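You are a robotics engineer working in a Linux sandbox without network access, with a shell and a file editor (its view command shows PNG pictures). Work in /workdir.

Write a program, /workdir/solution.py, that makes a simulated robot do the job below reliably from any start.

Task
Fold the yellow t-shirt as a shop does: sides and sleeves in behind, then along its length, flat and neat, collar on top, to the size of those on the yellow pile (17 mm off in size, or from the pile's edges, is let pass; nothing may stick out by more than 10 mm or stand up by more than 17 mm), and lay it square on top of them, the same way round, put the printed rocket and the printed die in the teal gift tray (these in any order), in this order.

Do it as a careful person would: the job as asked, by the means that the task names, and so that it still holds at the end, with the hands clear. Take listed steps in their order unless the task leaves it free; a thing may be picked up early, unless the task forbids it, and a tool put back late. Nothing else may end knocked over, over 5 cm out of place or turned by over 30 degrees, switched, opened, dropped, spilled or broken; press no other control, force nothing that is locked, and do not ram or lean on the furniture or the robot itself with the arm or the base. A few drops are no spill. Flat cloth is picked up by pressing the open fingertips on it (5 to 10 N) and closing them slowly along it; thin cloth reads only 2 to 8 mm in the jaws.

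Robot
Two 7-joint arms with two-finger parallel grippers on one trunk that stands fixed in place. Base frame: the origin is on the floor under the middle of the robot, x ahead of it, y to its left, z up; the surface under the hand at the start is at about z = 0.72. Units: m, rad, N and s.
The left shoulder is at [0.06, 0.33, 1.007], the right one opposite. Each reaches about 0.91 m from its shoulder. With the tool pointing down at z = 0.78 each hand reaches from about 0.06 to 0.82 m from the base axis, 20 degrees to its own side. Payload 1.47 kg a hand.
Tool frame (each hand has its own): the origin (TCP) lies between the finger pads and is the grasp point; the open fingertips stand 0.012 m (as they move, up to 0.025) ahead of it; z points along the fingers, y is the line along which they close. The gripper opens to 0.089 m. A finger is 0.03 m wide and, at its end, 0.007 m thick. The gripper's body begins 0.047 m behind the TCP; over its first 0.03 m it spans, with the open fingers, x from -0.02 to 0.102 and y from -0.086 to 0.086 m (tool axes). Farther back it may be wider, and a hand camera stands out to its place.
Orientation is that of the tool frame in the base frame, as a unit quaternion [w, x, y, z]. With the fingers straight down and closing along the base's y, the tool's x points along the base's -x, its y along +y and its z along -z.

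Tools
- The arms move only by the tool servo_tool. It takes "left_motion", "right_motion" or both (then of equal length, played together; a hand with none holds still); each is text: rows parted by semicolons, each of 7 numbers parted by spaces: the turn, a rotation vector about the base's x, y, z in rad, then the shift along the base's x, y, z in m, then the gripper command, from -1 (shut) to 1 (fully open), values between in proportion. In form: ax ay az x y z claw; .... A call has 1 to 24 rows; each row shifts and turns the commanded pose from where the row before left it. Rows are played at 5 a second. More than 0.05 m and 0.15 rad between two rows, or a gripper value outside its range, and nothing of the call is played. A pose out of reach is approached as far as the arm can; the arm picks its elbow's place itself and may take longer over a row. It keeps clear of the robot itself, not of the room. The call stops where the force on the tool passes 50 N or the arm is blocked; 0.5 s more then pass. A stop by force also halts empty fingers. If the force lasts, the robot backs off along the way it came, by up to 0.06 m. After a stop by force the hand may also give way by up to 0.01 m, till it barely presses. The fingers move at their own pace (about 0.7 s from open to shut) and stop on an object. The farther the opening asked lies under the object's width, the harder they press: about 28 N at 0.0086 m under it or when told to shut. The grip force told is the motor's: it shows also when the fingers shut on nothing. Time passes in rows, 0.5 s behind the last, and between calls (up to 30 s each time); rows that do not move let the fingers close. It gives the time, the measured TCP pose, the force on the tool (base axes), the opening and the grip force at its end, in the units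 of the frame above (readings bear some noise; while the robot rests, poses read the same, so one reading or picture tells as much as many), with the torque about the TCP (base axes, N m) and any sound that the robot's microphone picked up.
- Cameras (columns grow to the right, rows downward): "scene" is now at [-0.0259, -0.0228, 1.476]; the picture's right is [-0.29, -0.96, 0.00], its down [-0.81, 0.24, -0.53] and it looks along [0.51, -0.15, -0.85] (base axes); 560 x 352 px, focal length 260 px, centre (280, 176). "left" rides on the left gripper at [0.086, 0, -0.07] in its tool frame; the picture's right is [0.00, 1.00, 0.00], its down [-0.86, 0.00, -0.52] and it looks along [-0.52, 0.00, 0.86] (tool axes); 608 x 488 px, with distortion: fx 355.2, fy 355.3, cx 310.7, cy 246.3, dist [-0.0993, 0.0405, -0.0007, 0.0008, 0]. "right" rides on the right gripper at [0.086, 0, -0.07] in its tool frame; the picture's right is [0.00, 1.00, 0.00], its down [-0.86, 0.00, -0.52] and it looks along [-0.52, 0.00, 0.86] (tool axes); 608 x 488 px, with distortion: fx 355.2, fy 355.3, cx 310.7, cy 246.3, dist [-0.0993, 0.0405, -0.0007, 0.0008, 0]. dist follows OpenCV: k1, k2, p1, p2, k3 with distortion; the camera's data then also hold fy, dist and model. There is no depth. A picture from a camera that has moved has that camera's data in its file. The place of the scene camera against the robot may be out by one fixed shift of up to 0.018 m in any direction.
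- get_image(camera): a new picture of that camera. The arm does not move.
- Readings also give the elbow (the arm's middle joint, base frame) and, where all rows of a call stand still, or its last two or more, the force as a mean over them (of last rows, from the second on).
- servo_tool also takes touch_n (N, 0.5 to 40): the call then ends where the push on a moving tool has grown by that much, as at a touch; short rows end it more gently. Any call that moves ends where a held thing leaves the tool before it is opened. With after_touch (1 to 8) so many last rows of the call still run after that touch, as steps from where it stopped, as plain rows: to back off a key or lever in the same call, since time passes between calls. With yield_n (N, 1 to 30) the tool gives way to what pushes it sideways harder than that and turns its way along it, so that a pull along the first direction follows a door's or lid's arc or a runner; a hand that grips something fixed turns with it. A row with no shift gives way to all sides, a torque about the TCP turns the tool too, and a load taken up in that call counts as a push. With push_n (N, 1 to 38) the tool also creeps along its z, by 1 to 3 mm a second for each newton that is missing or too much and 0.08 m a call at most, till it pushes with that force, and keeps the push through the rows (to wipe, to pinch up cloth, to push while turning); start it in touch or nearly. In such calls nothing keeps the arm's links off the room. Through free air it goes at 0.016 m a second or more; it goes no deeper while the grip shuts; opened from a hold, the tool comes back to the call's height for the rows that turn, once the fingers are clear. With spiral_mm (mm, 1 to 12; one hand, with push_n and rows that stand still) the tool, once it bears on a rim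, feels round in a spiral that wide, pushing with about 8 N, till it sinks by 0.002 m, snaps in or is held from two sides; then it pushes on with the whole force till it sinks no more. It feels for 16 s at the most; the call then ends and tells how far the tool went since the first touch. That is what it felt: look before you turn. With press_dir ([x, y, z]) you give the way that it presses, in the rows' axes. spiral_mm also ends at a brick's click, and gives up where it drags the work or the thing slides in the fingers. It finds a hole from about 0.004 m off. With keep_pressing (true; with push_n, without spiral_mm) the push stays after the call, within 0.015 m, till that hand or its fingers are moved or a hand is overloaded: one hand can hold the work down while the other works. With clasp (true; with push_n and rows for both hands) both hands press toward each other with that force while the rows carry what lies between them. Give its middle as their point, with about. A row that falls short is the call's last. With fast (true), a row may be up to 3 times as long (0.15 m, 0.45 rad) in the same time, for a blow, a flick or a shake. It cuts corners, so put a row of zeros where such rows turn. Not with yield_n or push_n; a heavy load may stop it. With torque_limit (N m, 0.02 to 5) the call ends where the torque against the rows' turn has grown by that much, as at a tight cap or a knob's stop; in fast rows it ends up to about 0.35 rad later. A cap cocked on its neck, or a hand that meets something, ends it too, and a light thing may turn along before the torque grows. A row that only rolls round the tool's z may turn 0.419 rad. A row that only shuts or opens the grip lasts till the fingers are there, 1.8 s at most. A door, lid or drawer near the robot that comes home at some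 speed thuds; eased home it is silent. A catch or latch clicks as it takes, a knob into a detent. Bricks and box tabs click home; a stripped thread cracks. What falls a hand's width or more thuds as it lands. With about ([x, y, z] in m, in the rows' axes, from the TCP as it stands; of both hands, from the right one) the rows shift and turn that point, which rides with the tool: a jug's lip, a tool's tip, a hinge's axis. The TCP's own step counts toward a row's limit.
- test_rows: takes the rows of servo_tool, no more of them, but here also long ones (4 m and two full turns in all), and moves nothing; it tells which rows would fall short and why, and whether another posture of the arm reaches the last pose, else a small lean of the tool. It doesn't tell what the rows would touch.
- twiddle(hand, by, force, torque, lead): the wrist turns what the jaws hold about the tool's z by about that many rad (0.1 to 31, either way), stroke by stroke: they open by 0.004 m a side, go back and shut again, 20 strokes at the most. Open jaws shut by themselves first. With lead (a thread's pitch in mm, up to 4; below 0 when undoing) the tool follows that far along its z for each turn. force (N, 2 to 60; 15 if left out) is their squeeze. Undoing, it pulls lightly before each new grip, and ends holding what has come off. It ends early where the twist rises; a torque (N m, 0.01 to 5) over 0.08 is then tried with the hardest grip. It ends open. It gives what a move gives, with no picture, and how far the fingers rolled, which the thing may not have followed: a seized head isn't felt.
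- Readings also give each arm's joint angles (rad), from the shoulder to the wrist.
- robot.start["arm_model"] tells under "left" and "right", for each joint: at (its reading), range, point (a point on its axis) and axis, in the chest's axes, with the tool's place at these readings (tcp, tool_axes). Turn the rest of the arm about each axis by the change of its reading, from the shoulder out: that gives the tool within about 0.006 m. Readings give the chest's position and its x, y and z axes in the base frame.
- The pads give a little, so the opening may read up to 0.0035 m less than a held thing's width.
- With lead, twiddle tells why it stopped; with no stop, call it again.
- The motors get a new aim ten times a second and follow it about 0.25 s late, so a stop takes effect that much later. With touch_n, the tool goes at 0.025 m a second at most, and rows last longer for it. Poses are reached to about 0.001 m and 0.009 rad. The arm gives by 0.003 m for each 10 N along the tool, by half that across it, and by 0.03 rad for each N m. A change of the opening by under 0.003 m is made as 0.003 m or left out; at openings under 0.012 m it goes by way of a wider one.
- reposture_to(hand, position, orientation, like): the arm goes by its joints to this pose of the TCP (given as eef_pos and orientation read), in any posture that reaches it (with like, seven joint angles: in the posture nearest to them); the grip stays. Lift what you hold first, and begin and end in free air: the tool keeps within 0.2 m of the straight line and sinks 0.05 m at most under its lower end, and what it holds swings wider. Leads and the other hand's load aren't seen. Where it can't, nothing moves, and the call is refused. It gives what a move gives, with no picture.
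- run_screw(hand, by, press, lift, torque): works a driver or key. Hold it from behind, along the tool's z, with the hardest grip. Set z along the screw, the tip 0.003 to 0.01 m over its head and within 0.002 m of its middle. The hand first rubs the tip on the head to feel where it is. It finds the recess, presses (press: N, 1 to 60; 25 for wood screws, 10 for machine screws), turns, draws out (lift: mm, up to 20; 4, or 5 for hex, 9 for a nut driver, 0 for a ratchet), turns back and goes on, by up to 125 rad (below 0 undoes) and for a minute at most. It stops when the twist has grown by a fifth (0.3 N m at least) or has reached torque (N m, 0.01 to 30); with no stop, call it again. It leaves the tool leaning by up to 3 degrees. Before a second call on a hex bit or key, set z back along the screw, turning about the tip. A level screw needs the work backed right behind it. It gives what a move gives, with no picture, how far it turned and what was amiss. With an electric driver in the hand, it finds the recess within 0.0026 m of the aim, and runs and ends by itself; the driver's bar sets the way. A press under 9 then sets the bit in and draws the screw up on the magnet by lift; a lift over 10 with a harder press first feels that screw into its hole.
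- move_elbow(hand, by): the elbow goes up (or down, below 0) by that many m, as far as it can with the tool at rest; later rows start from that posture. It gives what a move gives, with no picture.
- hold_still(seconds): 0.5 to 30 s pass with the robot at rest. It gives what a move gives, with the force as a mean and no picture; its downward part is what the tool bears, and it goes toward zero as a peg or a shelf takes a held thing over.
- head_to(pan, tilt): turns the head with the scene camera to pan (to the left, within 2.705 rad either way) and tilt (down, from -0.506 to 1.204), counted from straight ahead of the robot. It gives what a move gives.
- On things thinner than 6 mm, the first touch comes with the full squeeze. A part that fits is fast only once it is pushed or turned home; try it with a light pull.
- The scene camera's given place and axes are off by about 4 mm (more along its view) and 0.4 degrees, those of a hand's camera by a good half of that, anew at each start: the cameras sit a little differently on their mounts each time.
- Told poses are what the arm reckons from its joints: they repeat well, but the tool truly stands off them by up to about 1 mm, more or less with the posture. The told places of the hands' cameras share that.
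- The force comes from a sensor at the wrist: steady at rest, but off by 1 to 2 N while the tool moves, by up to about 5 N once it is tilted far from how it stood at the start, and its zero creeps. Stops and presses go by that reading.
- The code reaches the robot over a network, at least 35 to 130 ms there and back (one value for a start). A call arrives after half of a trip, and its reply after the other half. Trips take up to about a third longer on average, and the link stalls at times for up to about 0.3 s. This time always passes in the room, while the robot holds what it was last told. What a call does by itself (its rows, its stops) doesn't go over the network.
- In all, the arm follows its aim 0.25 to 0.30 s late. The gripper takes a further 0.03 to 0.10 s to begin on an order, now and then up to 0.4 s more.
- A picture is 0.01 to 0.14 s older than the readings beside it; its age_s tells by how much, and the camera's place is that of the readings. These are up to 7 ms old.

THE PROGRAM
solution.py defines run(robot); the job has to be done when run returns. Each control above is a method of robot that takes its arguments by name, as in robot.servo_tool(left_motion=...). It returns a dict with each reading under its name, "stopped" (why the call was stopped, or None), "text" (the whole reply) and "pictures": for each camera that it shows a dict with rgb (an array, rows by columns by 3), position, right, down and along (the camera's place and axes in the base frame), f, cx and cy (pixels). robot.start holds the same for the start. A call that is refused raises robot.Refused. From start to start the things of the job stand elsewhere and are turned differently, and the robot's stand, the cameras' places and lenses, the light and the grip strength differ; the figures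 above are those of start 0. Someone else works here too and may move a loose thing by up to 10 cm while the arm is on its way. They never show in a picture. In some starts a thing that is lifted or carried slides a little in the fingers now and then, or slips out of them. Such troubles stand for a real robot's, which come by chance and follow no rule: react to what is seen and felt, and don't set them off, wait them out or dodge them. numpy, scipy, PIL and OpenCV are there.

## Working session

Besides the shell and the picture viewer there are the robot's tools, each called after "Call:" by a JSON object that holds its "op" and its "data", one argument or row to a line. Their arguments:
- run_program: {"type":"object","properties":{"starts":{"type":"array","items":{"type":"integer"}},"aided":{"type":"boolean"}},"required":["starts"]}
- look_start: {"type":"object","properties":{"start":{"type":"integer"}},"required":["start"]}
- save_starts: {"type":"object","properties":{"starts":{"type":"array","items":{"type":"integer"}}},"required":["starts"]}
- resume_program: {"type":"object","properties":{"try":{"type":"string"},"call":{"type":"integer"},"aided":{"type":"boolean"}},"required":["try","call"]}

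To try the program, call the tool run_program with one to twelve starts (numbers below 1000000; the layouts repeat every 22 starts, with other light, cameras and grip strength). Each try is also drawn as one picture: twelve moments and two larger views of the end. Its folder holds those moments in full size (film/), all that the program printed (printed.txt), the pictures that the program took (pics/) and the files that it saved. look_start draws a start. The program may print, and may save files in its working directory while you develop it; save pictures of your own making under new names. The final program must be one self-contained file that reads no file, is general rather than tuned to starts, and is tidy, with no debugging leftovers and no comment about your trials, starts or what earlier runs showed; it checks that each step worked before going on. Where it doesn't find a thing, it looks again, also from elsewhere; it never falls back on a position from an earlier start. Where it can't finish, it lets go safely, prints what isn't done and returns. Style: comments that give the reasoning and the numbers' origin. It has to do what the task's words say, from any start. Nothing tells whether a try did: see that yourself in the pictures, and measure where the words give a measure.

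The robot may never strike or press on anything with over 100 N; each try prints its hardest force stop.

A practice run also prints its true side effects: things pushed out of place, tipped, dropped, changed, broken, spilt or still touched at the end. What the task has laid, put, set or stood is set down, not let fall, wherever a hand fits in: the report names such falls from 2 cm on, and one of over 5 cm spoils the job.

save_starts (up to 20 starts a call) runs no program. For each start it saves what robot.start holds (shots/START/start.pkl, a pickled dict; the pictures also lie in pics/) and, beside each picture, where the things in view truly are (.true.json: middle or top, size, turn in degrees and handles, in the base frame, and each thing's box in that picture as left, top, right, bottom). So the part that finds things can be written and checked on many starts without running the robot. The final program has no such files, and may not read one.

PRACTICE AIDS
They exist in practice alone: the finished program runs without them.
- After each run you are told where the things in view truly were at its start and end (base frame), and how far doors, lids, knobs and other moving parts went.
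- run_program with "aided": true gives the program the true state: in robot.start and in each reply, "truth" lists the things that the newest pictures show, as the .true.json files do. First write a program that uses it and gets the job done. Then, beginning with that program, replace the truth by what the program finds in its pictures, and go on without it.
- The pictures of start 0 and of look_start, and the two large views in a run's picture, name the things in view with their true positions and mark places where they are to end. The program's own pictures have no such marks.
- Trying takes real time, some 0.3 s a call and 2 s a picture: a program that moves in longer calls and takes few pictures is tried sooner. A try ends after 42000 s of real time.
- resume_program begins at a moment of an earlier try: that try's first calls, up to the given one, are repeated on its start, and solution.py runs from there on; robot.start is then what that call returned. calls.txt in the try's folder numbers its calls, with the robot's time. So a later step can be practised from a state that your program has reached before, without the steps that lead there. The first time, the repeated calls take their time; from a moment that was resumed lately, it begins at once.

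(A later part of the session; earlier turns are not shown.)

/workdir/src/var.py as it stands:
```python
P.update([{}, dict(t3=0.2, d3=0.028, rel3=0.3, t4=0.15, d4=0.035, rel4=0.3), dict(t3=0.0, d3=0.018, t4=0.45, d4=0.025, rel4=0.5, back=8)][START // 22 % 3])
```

View /workdir/tmp/a.png

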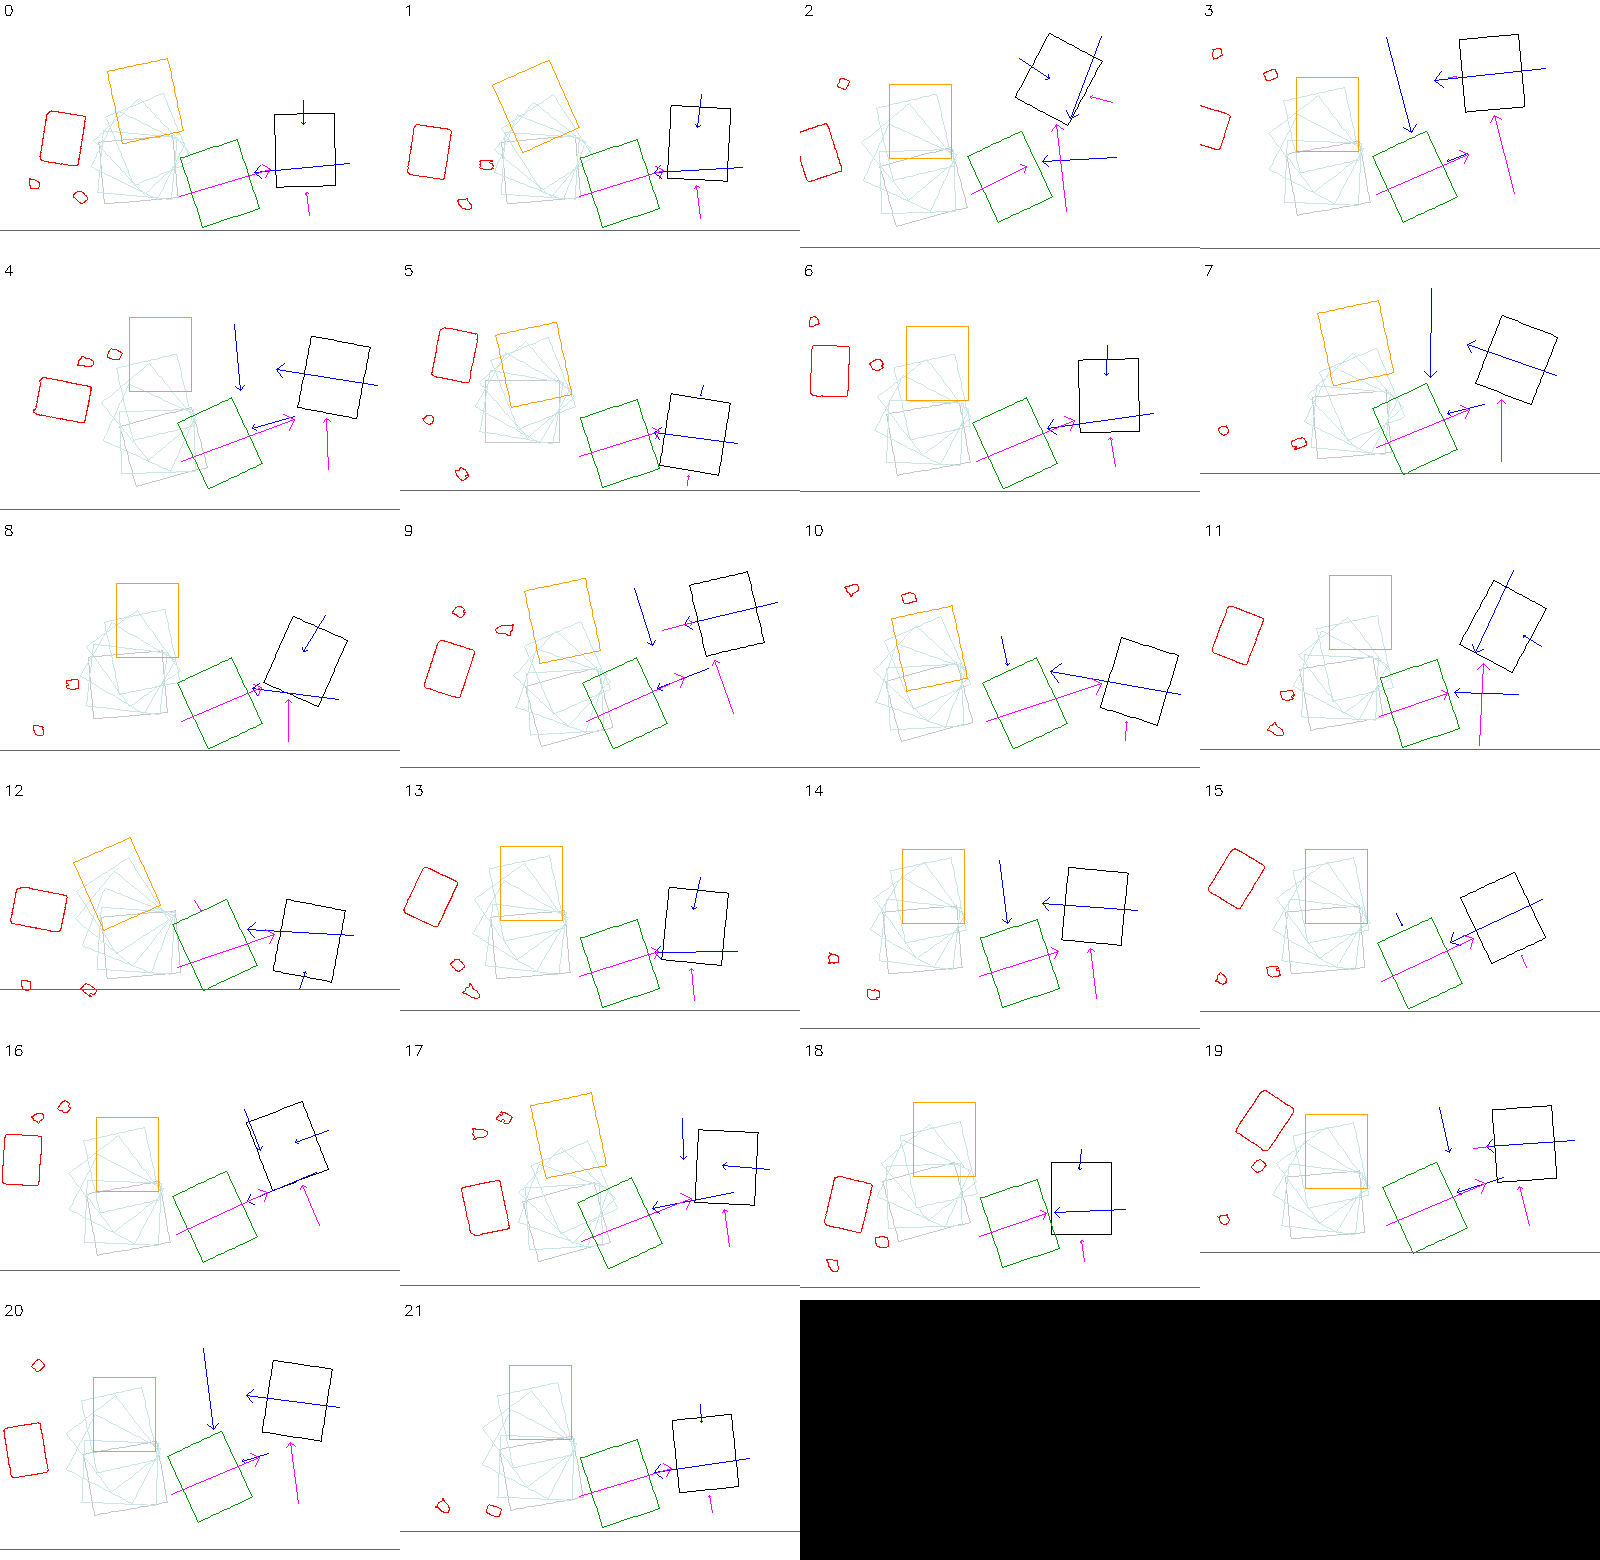

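```bash
cd /workdir && wc -l src/*.py && cat mk.sh
```

```text
  289 src/a_rig.py
  221 src/b_vision.py
  745 src/c_steps.py
   40 src/dry.py
   51 src/harness.py
    1 src/var.py
 1347 total
#!/bin/bash
cd /workdir; cat src/a_rig.py src/b_vision.py src/c_steps.py src/harness.py src/var.py > solution.py; python3 -m pyflakes solution.py 2>/dev/null || python3 -m py_compile solution.py
```

```bash
cd /workdir && cat src/a_rig.py
```

```text
"""Fold the yellow t-shirt, lay it on the yellow pile, put the rocket and the die in the tray.

Limp cloth stays flat only while two hands keep an edge of it taut, so every fold is two-handed:
  1. The shirt lies face up. Both hands lift it by one side's fold line and lay it down on its
     face, across the robot's front: that turns it over and makes the first side fold at once.
  2. The other side and its sleeve are turned over the back.
  3. The inner end is turned over onto the outer end.
  4. Only one arm reaches the pile, so that arm draws it nearer. Both hands lay the shirt on it,
     and the pile is pushed back to where it stood.
  5. The rocket and the die are set in the tray.

All places are given as if the pile stood on the robot's right; Rig mirrors them when it doesn't.
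The OUTER hand is the one on the pile's side. Heights count from the table top. Units: m, rad, N.
"""
import cv2
import numpy as np
from scipy.spatial.transform import Rotation

PI = np.pi
INNER, OUTER = 'inner', 'outer'
HANDS = (INNER, OUTER)

# From the robot's description.
TABLE_Z = 0.72
OPEN = 0.089
SHOULDER = {INNER: np.array([0.06, 0.33]), OUTER: np.array([0.06, -0.33])}
SHOULDER_HEIGHT = 1.007 - TABLE_Z
TIP_NARROW, TIP_WIDE = 0.024, 0.012     # fingertips ahead of the TCP, jaws narrow and wide open
CAMERA_ON_TOOL = (0.086, 0.0, -0.07)
TOOL_DOWN = Rotation.from_quat([0, 1, 0, 0])
# From arm_model: the wrist lies 0.271 behind the fingertips and 0.076 aside, and upper arm and
# forearm add up to 0.648. The arm is kept a little short of stretched, and not tightly folded.
WRIST_BEHIND, WRIST_ASIDE = 0.271, 0.076
WRIST_FARTHEST, WRIST_NEAREST = 0.633, 0.21


class Trouble(Exception):
    """A step didn't work."""


class OutOfReach(Trouble):
    """An arm fell short of a pose."""


def vec(*values):
    return np.array(values, float)


def unit(angle):
    return vec(np.cos(angle), np.sin(angle))


def azimuth(v):
    return float(np.arctan2(v[1], v[0]))


def wrap(angle):
    return (angle + PI) % (2 * PI) - PI


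def left_of(v):
    return vec(-v[1], v[0])


def norm(v):
    return float(np.linalg.norm(v))


# ------------------------------------------------------------------------------------ poses
# A pose is [x, y, height, yaw, lean x, lean y, gap] of the fingertips. At yaw 0 the hand's camera
# is on the robot's side; the lean is the angle by which the fingers point off the vertical.

def pose(xy, height, yaw, lean=(0, 0), gap=0.0):
    return vec(xy[0], xy[1], height, yaw, lean[0], lean[1], gap)


def shifted(q, by=(0, 0), up=0.0, height=None, turn=0.0, lean=None, gap=None):
    return pose(q[:2] + by, q[2] + up if height is None else height, q[3] + turn,
                q[4:6] if lean is None else lean, q[6] if gap is None else gap)


def rotation_of(q):
    return Rotation.from_rotvec([q[5], -q[4], 0]) * Rotation.from_rotvec([0, 0, q[3]]) * TOOL_DOWN


def tcp_of(q):
    return vec(q[0], q[1], q[2] + TABLE_Z) - TIP_NARROW * rotation_of(q).apply([0, 0, 1])


def yaw_for(hand, xy, camera_azimuth):
    """The yaw that puts the camera that way, on the branch that the last joint can reach.

    That joint is at its stop when the camera is under the forearm. The forearm comes in a little
    from the outside (0.45 rad, by the start's joint angles), as the elbow stands out.
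    """
    middle = azimuth(xy - SHOULDER[hand]) + (PI - 0.45) * (1 if hand == INNER else -1)
    return middle + wrap(camera_azimuth - PI - middle)


def wrist_distance(hand, q):
    tool = rotation_of(q).apply([0, 0, 1])
    arm = vec(*(q[:2] - SHOULDER[hand]), q[2] - SHOULDER_HEIGHT) - WRIST_BEHIND * tool
    aside = vec(arm[0], arm[1], 0)
    aside -= tool * (aside @ tool)
    return norm(arm - WRIST_ASIDE * aside / norm(aside))


def within_reach(hand, q, way=None):
    """The pose, leaning just enough (along `way`, else from the shoulder) for the arm to get there."""
    outward = unit(azimuth(q[:2] - SHOULDER[hand]))
    way = outward if way is None else way * np.sign(way @ outward)
    for _ in range(35):
        distance = wrist_distance(hand, q)
        if WRIST_NEAREST <= distance <= WRIST_FARTHEST:
            break
        q = shifted(q, lean=q[4:6] + way * (0.02 if distance > WRIST_FARTHEST else -0.02))
    return q


def camera_pose(hand, xy, height, heading=0.0, tilt=0.35):
    """The pose that holds the camera over xy. Tilted 0.35, the part of its picture that is clear
    of the fingers lies evenly about the vertical."""
    q = pose(xy, 0, yaw_for(hand, xy, heading), tilt * unit(heading), OPEN)
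    q[:3] = vec(xy[0], xy[1], height) - rotation_of(q).apply(CAMERA_ON_TOOL - vec(0, 0, TIP_NARROW))
    return q


class Rig:
    """The robot, seen in the mirrored frame and moved by poses."""

    def __init__(self, robot):
        self.robot, self.reading = robot, robot.start
        self.aim = {}
        self.set_mirror(1)

    def set_mirror(self, mirror):
        self.mirror = vec(1, mirror, 1)
        self.side = dict(zip(HANDS, ('left', 'right')[::mirror]))
        for hand in HANDS:
            self.aim[hand] = self.measured(hand, min(OPEN, self.read(hand, 'opening')))

    def read(self, hand, name):
        return self.reading[f'{self.side[hand]}_{name}']

    def measured(self, hand, gap=0.0):
        w, *axis = self.read(hand, 'orientation')
        rotation = Rotation.from_quat([*(vec(*axis) * self.mirror * self.mirror[1]), w])
        tool = rotation.apply([0, 0, 1])
        tips = vec(*self.read(hand, 'eef_pos')) * self.mirror + TIP_NARROW * tool
        lean = unit(azimuth(tool)) * np.arctan2(norm(tool[:2]), -tool[2])
        yaw = (Rotation.from_rotvec([-lean[1], lean[0], 0]) * rotation * TOOL_DOWN.inv()).as_rotvec()[2]
        # The last joint tells how many whole turns belong to the yaw.
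        rolled = (self.read(hand, 'joint angles')[6] + PI) * (1 if hand == INNER else -1)
        about = azimuth(tips[:2] - SHOULDER[hand]) + rolled
        return pose(tips, tips[2] - TABLE_Z, about + wrap(yaw - about), lean, gap)

    def aim_at_measured(self, *hands):
        for hand in hands:
            self.aim[hand] = self.measured(hand, self.aim[hand][6])
            # A pressing hand is held above its aim: by arm and pads, 0.5 mm for each newton.
            self.aim[hand][2] -= 0.0005 * max(0.0, self.read(hand, 'contact_force')[2])

    def holds(self, hand, least=0.001):
        """Empty jaws shut to nothing; the thinnest pinch of cloth reads 2 mm."""
        return self.read(hand, 'opening') > least

    def _rows(self, paths):
        rows = {}
        for hand, path in paths.items():
            lines = []
            for a, b in zip([self.aim[hand]] + path, path):
                turn = (rotation_of(b) * rotation_of(a).inv()).as_rotvec() * self.mirror * self.mirror[1]
                shift = (tcp_of(b) - tcp_of(a)) * self.mirror
                lines.append(' '.join(f'{v:.5f}' for v in (*turn, *shift, 2 * b[6] / OPEN - 1)))
            rows[f'{self.side[hand]}_motion'] = '; '.join(lines)
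        return rows

    def _fill_in(self, paths, step, rows):
        """Cuts the way to each next pose into rows short enough for servo_tool (0.05 m, 0.15 rad)."""
        filled = {hand: [] for hand in paths}
        at = {hand: self.aim[hand] for hand in paths}
        for poses in zip(*paths.values()):
            count = rows
            for hand, q in zip(paths, poses):
                count = max(count, norm(tcp_of(q) - tcp_of(at[hand])) / step, norm((q - at[hand])[3:6]) / 0.13)
            count = int(np.ceil(count - 1e-6))
            for hand, q in zip(paths, poses):
                filled[hand] += [at[hand] + (q - at[hand]) * i / count for i in range(1, count + 1)]
                at[hand] = q
        return filled

    def reaches(self, paths):
        """Whether the arms get through these poses, clear of each other."""
        try:
            return 'fall short' not in self.robot.test_rows(**self._rows(paths))['text']
        except self.robot.Refused:
            return False

    def move(self, paths, step=0.045, rows=1, **options):
        """Takes each hand through its pose or list of poses. With touch_n, tells whether it touched."""
        paths = {hand: path if isinstance(path, list) else [path] for hand, path in paths.items()}
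        left, setbacks = self._fill_in(paths, step, rows), 0
        while any(left.values()):
            part = {hand: path[:24] for hand, path in left.items()}
            self.reading = self.robot.servo_tool(**self._rows(part), **options)
            self.aim.update({hand: path[-1] for hand, path in part.items()})
            stopped = self.reading['stopped'] or ''
            size = 2 if 'push_n' in options else 3      # a pushing hand finds its own height
            off = max(norm((self.measured(hand) - self.aim[hand])[:size]) for hand in part)
            if stopped or off > 0.008 or 'push_n' in options:
                self.aim_at_measured(*part)
            if 'as much as was asked' in stopped:
                return True
            if stopped and 'left the tool' not in stopped:
                raise Trouble(stopped)
            if not stopped and (off <= 0.008 or ('push_n' in options and off <= 0.02)):
                left = {hand: path[24:] for hand, path in left.items()}
                if 'push_n' in options:
                    left = {hand: [shifted(q, height=self.aim[hand][2]) for q in path]
                            for hand, path in left.items()}
                continue
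            # The call ended early: go on from the row after the one where the hands are.
            setbacks += 1
            if setbacks > 4:
                raise OutOfReach('an arm cannot get where it is needed')
            gaps = sum(np.linalg.norm((np.array(path) - self.aim[hand])[:, :6] * [1, 1, 1, .2, .2, .2], axis=1)
                       for hand, path in part.items())
            onward = int(np.argmin(gaps)) + setbacks
            left = self._fill_in({hand: path[min(onward, len(path) - 1):] for hand, path in left.items()}, step, 1)
        return False

    def picture(self, hand):
        shot = dict(self.robot.get_image(camera=self.side[hand])['pictures'][self.side[hand]])
        for name in ('position', 'right', 'down', 'along'):
            shot[name] = vec(*shot[name]) * self.mirror
        return shot

    def rise(self, *hands, to=0.13):
        low = {hand: within_reach(hand, shifted(self.aim[hand], height=to))
               for hand in hands if self.aim[hand][2] < to - 0.01}
        if low:
            self.move(low)

    def untwist(self, hand):
        """The shoulder has two ways to hold the same arm. In the one with its second joint below 0,
        the first joint is at its stop when the arm reaches ahead, so the other one is taken."""
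        joints = vec(*self.read(hand, 'joint angles'))
        if joints[1] < 0 and abs(joints[0]) > 0.9:
            joints[:3] = wrap(joints[0] + PI), -joints[1], wrap(joints[2] + PI)
            self.rise(hand, to=0.2)
            try:
                self.reading = self.robot.reposture_to(
                    hand=self.side[hand], position=list(self.read(hand, 'eef_pos')),
                    orientation=list(self.read(hand, 'orientation')), like=joints.tolist())
            except self.robot.Refused:
                pass
            self.aim_at_measured(hand)

    def travel(self, goals, tries=2):
        """Goes to the goals over everything on the table; the tallest thing there is 0.08 high."""
        self.rise(*goals)
        paths = {}
        for hand, goal in goals.items():
            goal = shifted(goal, height=max(goal[2], 0.13))
            paths[hand] = [within_reach(hand, self.aim[hand] + (goal - self.aim[hand]) * part)
                           for part in (0.5, 1.0)]
        try:
            self.move(paths)
        except OutOfReach:
            if tries == 1:
                raise
            for hand in goals:
                self.untwist(hand)
            self.travel(goals, tries - 1)
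        self.aim_at_measured(*goals)

    def parked(self, hand):
        xy = SHOULDER[hand] + vec(0.40, 0.0)
        return pose(xy, 0.22, yaw_for(hand, xy, 0.0), gap=self.aim[hand][6])

    def look(self, xy, height, hand=OUTER, heading=0.0, tilt=0.35):
        """A picture from above xy, with the other hand out of the way."""
        other = INNER if hand == OUTER else OUTER
        self.travel({hand: camera_pose(hand, xy, height, heading, tilt), other: self.parked(other)})
        shot = self.picture(hand)
        self.untwist(other)
        self.untwist(hand)
        return shot
```

```bash
cd /workdir && cat src/b_vision.py
```

```text
# ----------------------------------------------------------------------------------- seeing

def camera_matrix(shot):
    return np.array([[shot['f'], 0, shot['cx']], [0, shot.get('fy', shot['f']), shot['cy']], [0, 0, 1]], float)


def to_table(shot, pixels, height):
    """Where the rays of these pixels meet the level plane at that height."""
    rays = cv2.undistortPoints(np.asarray(pixels, float).reshape(-1, 1, 2), camera_matrix(shot),
                               vec(*shot['dist']))[:, 0]
    rays = rays[:, :1] * shot['right'] + rays[:, 1:] * shot['down'] + shot['along']
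    drop = TABLE_Z + height - shot['position'][2]
    return shot['position'][:2] + rays[:, :2] * drop / np.minimum(rays[:, 2:], -1e-3)


def to_pixels(shot, xy, height):
    """The pixels of points at that height; those far outside the lens's field land at -1."""
    offset = np.concatenate([xy, np.full_like(xy[..., :1], TABLE_Z + height)], -1) - shot['position']
    depth = np.maximum(offset @ shot['along'], 1e-3)
    x, y = offset @ shot['right'] / depth, offset @ shot['down'] / depth
    k1, k2, p1, p2, k3 = shot['dist']
    r2 = np.minimum(x * x + y * y, 2.0)
    radial = 1 + k1 * r2 + k2 * r2 ** 2 + k3 * r2 ** 3
    x, y = (x * radial + 2 * p1 * x * y + p2 * (r2 + 2 * x * x),
            y * radial + p1 * (r2 + 2 * y * y) + 2 * p2 * x * y)
    matrix = camera_matrix(shot)
    pixels = np.stack([matrix[0, 0] * x + matrix[0, 2], matrix[1, 1] * y + matrix[1, 2]], -1)
    return np.where(r2[..., None] < 2.0, pixels, -1).astype(np.float32)


def colours(shot):
    """Masks by colour. The grey table gives the white balance; ratios make them blind to shade."""
    if 'colours' not in shot:
        rgb = cv2.GaussianBlur(shot['rgb'].astype(np.float32), (0, 0), 0.8) + 3
        greyish = (rgb.min(2) > 0.65 * rgb.max(2)) & (rgb.min(2) > 45)
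        if greyish.mean() > 0.03:
            grey = np.median(rgb[greyish], axis=0)
            rgb *= grey.mean() / grey
        r, g, b = np.moveaxis(rgb, 2, 0)
        # The shirts have blue/green near 0.27 and wood near 0.5. Halfway to grey, 0.6, is where
        # a blurred edge truly lies, so the wider test counts next to the narrow one.
        warm = (g > 0.6 * r) & (g < 1.05 * r) & (r > 35)
        sure = cv2.morphologyEx((warm & (b < 0.42 * g)).astype(np.uint8), cv2.MORPH_OPEN, np.ones((3, 3)))
        masks = {'yellow': warm & (b < 0.6 * g) & (cv2.dilate(sure, np.ones((7, 7))) > 0),
                 'print': (b > 0.95 * r) & (b > 1.08 * g),
                 'rocket': (r > 1.9 * g) & (r > 1.9 * b) & (r > 25),
                 'die': (b > 1.6 * r) & (b > 1.35 * g) & (b > 25),
                 'tray': (g > 1.6 * r) & (b > 1.35 * r) & (b < 1.2 * g) & (g > 20),
                 'grey': rgb.min(2) > 0.75 * rgb.max(2)}
        shot['colours'] = {name: mask.astype(np.uint8) for name, mask in masks.items()}
    return shot['colours']


def contours_of(mask, least=20):
    found = cv2.findContours(mask, cv2.RETR_EXTERNAL, cv2.CHAIN_APPROX_NONE)[0]
    return [contour[:, 0] for contour in found if len(contour) >= least]


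def clear_of_fingers(shot):
    """The part of a hand camera's picture in which the wide open fingers never stand."""
    rows, columns = shot['rgb'].shape[:2]
    finger = vec((.20, .59), (.32, .59), (.35, .74), (.27, 1), (0, 1), (0, .87), (.11, .79))
    fingers = [(corners * (columns, rows)).astype(np.int32) for corners in (finger, (1.02, 0) + finger * (-1, 1))]
    return cv2.fillPoly(np.ones((rows, columns), np.uint8), fingers, 0)


def area_of(outline):
    return cv2.contourArea(outline.astype(np.float32))


def depth_inside(outline, xy):
    """How far the point lies inside the outline; below 0 outside."""
    return cv2.pointPolygonTest(outline.astype(np.float32), (float(xy[0]), float(xy[1])), True)


def yellow_outline(shot, near, height):
    """The outline, on the table, of the yellow thing at that place."""
    outlines = [to_table(shot, contour, height) for contour in contours_of(colours(shot)['yellow'], 150)]
    best = max(outlines, key=lambda outline: depth_inside(outline, near), default=None)
    if best is None or depth_inside(best, near) < -0.08:
        raise Trouble('no yellow cloth is seen where it should lie')
    return best


def yellow_map(shots, height, cell=0.002):
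    """The outlines of all that is yellow within the arms' reach, put together from several pictures."""
    corner = vec(0.12, -0.9)
    grid = np.stack(np.meshgrid(np.arange(corner[0], 1.02, cell), np.arange(corner[1], 0.9, cell)), -1)
    votes = np.zeros(grid.shape[:2], np.float32)
    for shot in shots:
        pixels = to_pixels(shot, grid, height)
        seen = cv2.remap(clear_of_fingers(shot), pixels, None, cv2.INTER_NEAREST)
        yellow = cv2.remap(colours(shot)['yellow'].astype(np.float32), pixels, None, cv2.INTER_LINEAR)
        # The steeper a view, the less the height of a thing shifts its outline.
        slant = np.linalg.norm(grid - shot['position'][:2], axis=-1)
        votes += seen * (yellow - 0.5) * np.exp(-(slant / 0.2) ** 2)
    mask = cv2.morphologyEx((votes > 0).astype(np.uint8), cv2.MORPH_OPEN, np.ones((3, 3)))
    return [corner + contour * cell for contour in contours_of(mask, 100)]


def near_edge(shots, limit):
    """The x of the table's near edge: the farthest step in brightness, short of `limit`, that runs
    all across. The table's own shading changes by under 3 % in 8 mm; its edge by 25 % or more."""
    x, y = np.arange(0.14, limit, 0.002), np.arange(-0.35, 0.351, 0.01)
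    edges = []
    for slant in (-0.03, 0, 0.03):
        grid = np.stack(np.broadcast_arrays(x[None] + slant * y[:, None], y[:, None]), -1)
        lanes = []
        for shot in shots:
            pixels = to_pixels(shot, grid, 0)
            seen = cv2.remap(clear_of_fingers(shot), pixels, None, cv2.INTER_NEAREST) > 0
            light = np.log(cv2.remap(shot['rgb'].astype(np.float32), pixels, None, cv2.INTER_LINEAR) + 8)
            lanes.append(np.where(seen[:, 4:] & seen[:, :-4], abs(light[:, 4:] - light[:, :-4]).mean(2), np.nan))
        lanes = np.ma.masked_invalid(np.concatenate(lanes))
        edges += list(x[2:-2][(lanes.count(0) > 25) & (np.ma.median(lanes, 0).filled(0) > 0.15)])
    return float(max(edges, default=limit))


def span(outline, way, at, half=0.005):
    """How far the outline goes back and forth along `way`, in the lane `at` to the left of it."""
    lane = outline[abs(outline @ left_of(way) - at) <= half] @ way
    if len(lane) < 2:
        raise Trouble('the cloth has not the shape that it should have')
    return float(lane.min()), float(lane.max())


def box_of(outline, way):
    """The least rectangle round the outline: middle, the axis nearest `way`, length, width."""
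    angle = np.radians(cv2.minAreaRect((outline * 1000).astype(np.float32))[2])
    axis = max((unit(angle + i * PI / 2) for i in range(4)), key=lambda axis: axis @ way)
    s, t = outline @ axis, outline @ left_of(axis)
    middle = axis * (s.min() + s.max()) / 2 + left_of(axis) * (t.min() + t.max()) / 2
    return middle, axis, float(np.ptp(s)), float(np.ptp(t))


def shift_onto(points, outline, guess):
    """The shift that lays the points on the outline, and how far off they stay on average."""
    for _ in range(30):
        gaps = outline[None] - (points + guess)[:, None]
        nearest = gaps[np.arange(len(points)), np.linalg.norm(gaps, axis=2).argmin(1)]
        guess = guess + 1.5 * nearest.mean(0)
    return guess, float(np.linalg.norm(nearest, axis=1).mean())


def rectangle(middle, axis, length, width):
    corners = [middle + axis * length * i / 2 + left_of(axis) * width * j / 2
               for i, j in ((1, 1), (-1, 1), (-1, -1), (1, -1), (1, 1))]
    return np.concatenate([np.linspace(a, b, 20, endpoint=False) for a, b in zip(corners, corners[1:])])


class FlatShirt:
    """The spread shirt. `axis` is its middle line, away from the robot, at `middle` to the left."""

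    def __init__(self, outline):
        def lopsidedness(angle):
            axis = unit(angle)
            s, t = outline @ axis, outline @ left_of(axis)
            mirrored = np.stack([s, 2 * centre @ left_of(axis) - t], 1)[::4]
            gaps = np.linalg.norm(mirrored[:, None] - np.stack([s, t], 1)[None], axis=2)
            return float(gaps.min(1).mean())

        moments = cv2.moments((outline * 1000).astype(np.float32))
        centre = vec(moments['m10'], moments['m01']) / moments['m00'] / 1000
        angle = min(np.radians(np.arange(-45, 46, 3)), key=lopsidedness)
        angle = min(angle + np.radians(np.arange(-2, 2.1, 0.25)), key=lopsidedness)
        self.outline, self.centre, self.lopsided = outline, centre, lopsidedness(angle)
        self.axis = unit(angle)
        self.inward = left_of(self.axis)
        self.middle = centre @ self.inward
        # The sleeves, where the shirt is widest, are nearer to the collar than to the hem.
        sleeve = outline[np.argmax(abs(outline @ self.inward - self.middle))]
        self.collar_far = bool((sleeve - centre) @ self.axis > 0)


class Pile:
    """A folded shirt or a pile of them from above; `collar` points from its fold to its collar."""

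    def __init__(self, middle, collar, length=0.0, width=0.0, mark=None):
        self.middle, self.collar, self.length, self.width, self.mark = middle, collar, length, width, mark


def print_of(shot, outline, height):
    """The middle of the print on a folded shirt."""
    inside = np.zeros_like(colours(shot)['print'])
    cv2.fillPoly(inside, [np.round(to_pixels(shot, outline, height)).astype(np.int32)], 1)
    rows, columns = np.nonzero(cv2.erode(inside, np.ones((9, 9))) & colours(shot)['print'])
    if len(rows) < 100:
        raise Trouble('no print is seen on top of the pile')
    return to_table(shot, np.stack([columns, rows], 1), height + 0.005).mean(0)


# Height, and least and greatest area as seen from above, with room for slanting views.
THINGS = {'rocket': (0.062, 0.0003, 0.004), 'die': (0.028, 0.0004, 0.003), 'tray': (0.03, 0.008, 0.035)}


def sightings(shot, name):
    """The outlines of what has that thing's colour and size and stands on the grey table."""
    height, least, greatest = THINGS[name]
    masks = colours(shot)
    mask = cv2.morphologyEx(masks[name], cv2.MORPH_CLOSE, np.ones((3, 3)))
    clear = cv2.erode(clear_of_fingers(shot), np.ones((5, 5)), borderValue=0)
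    found = []
    for contour in contours_of(mask):
        outline = to_table(shot, contour, height / 2)
        filled = cv2.fillPoly(np.zeros_like(mask), [cv2.convexHull(contour)], 1)
        ring = cv2.dilate(filled, np.ones((15, 15))) - cv2.dilate(filled, np.ones((7, 7)))
        x, y = outline.mean(0)
        if (least < area_of(cv2.convexHull(outline.astype(np.float32))) < greatest and 0.15 < x < 1.0
                and abs(y) < 0.7 and clear[contour[:, 1], contour[:, 0]].mean() > 0.8
                and max(masks['grey'][ring > 0].mean(), masks['tray'][ring > 0].mean()) > 0.45):
            found.append(outline)
    return found


def best_sighting(shots, name):
    """The thing as seen from most nearly above it, or None."""
    seen = [(norm(outline.mean(0) - shot['position'][:2]), outline)
            for shot in shots for outline in sightings(shot, name)]
    return min(seen, key=lambda pair: pair[0])[1] if seen else None
```

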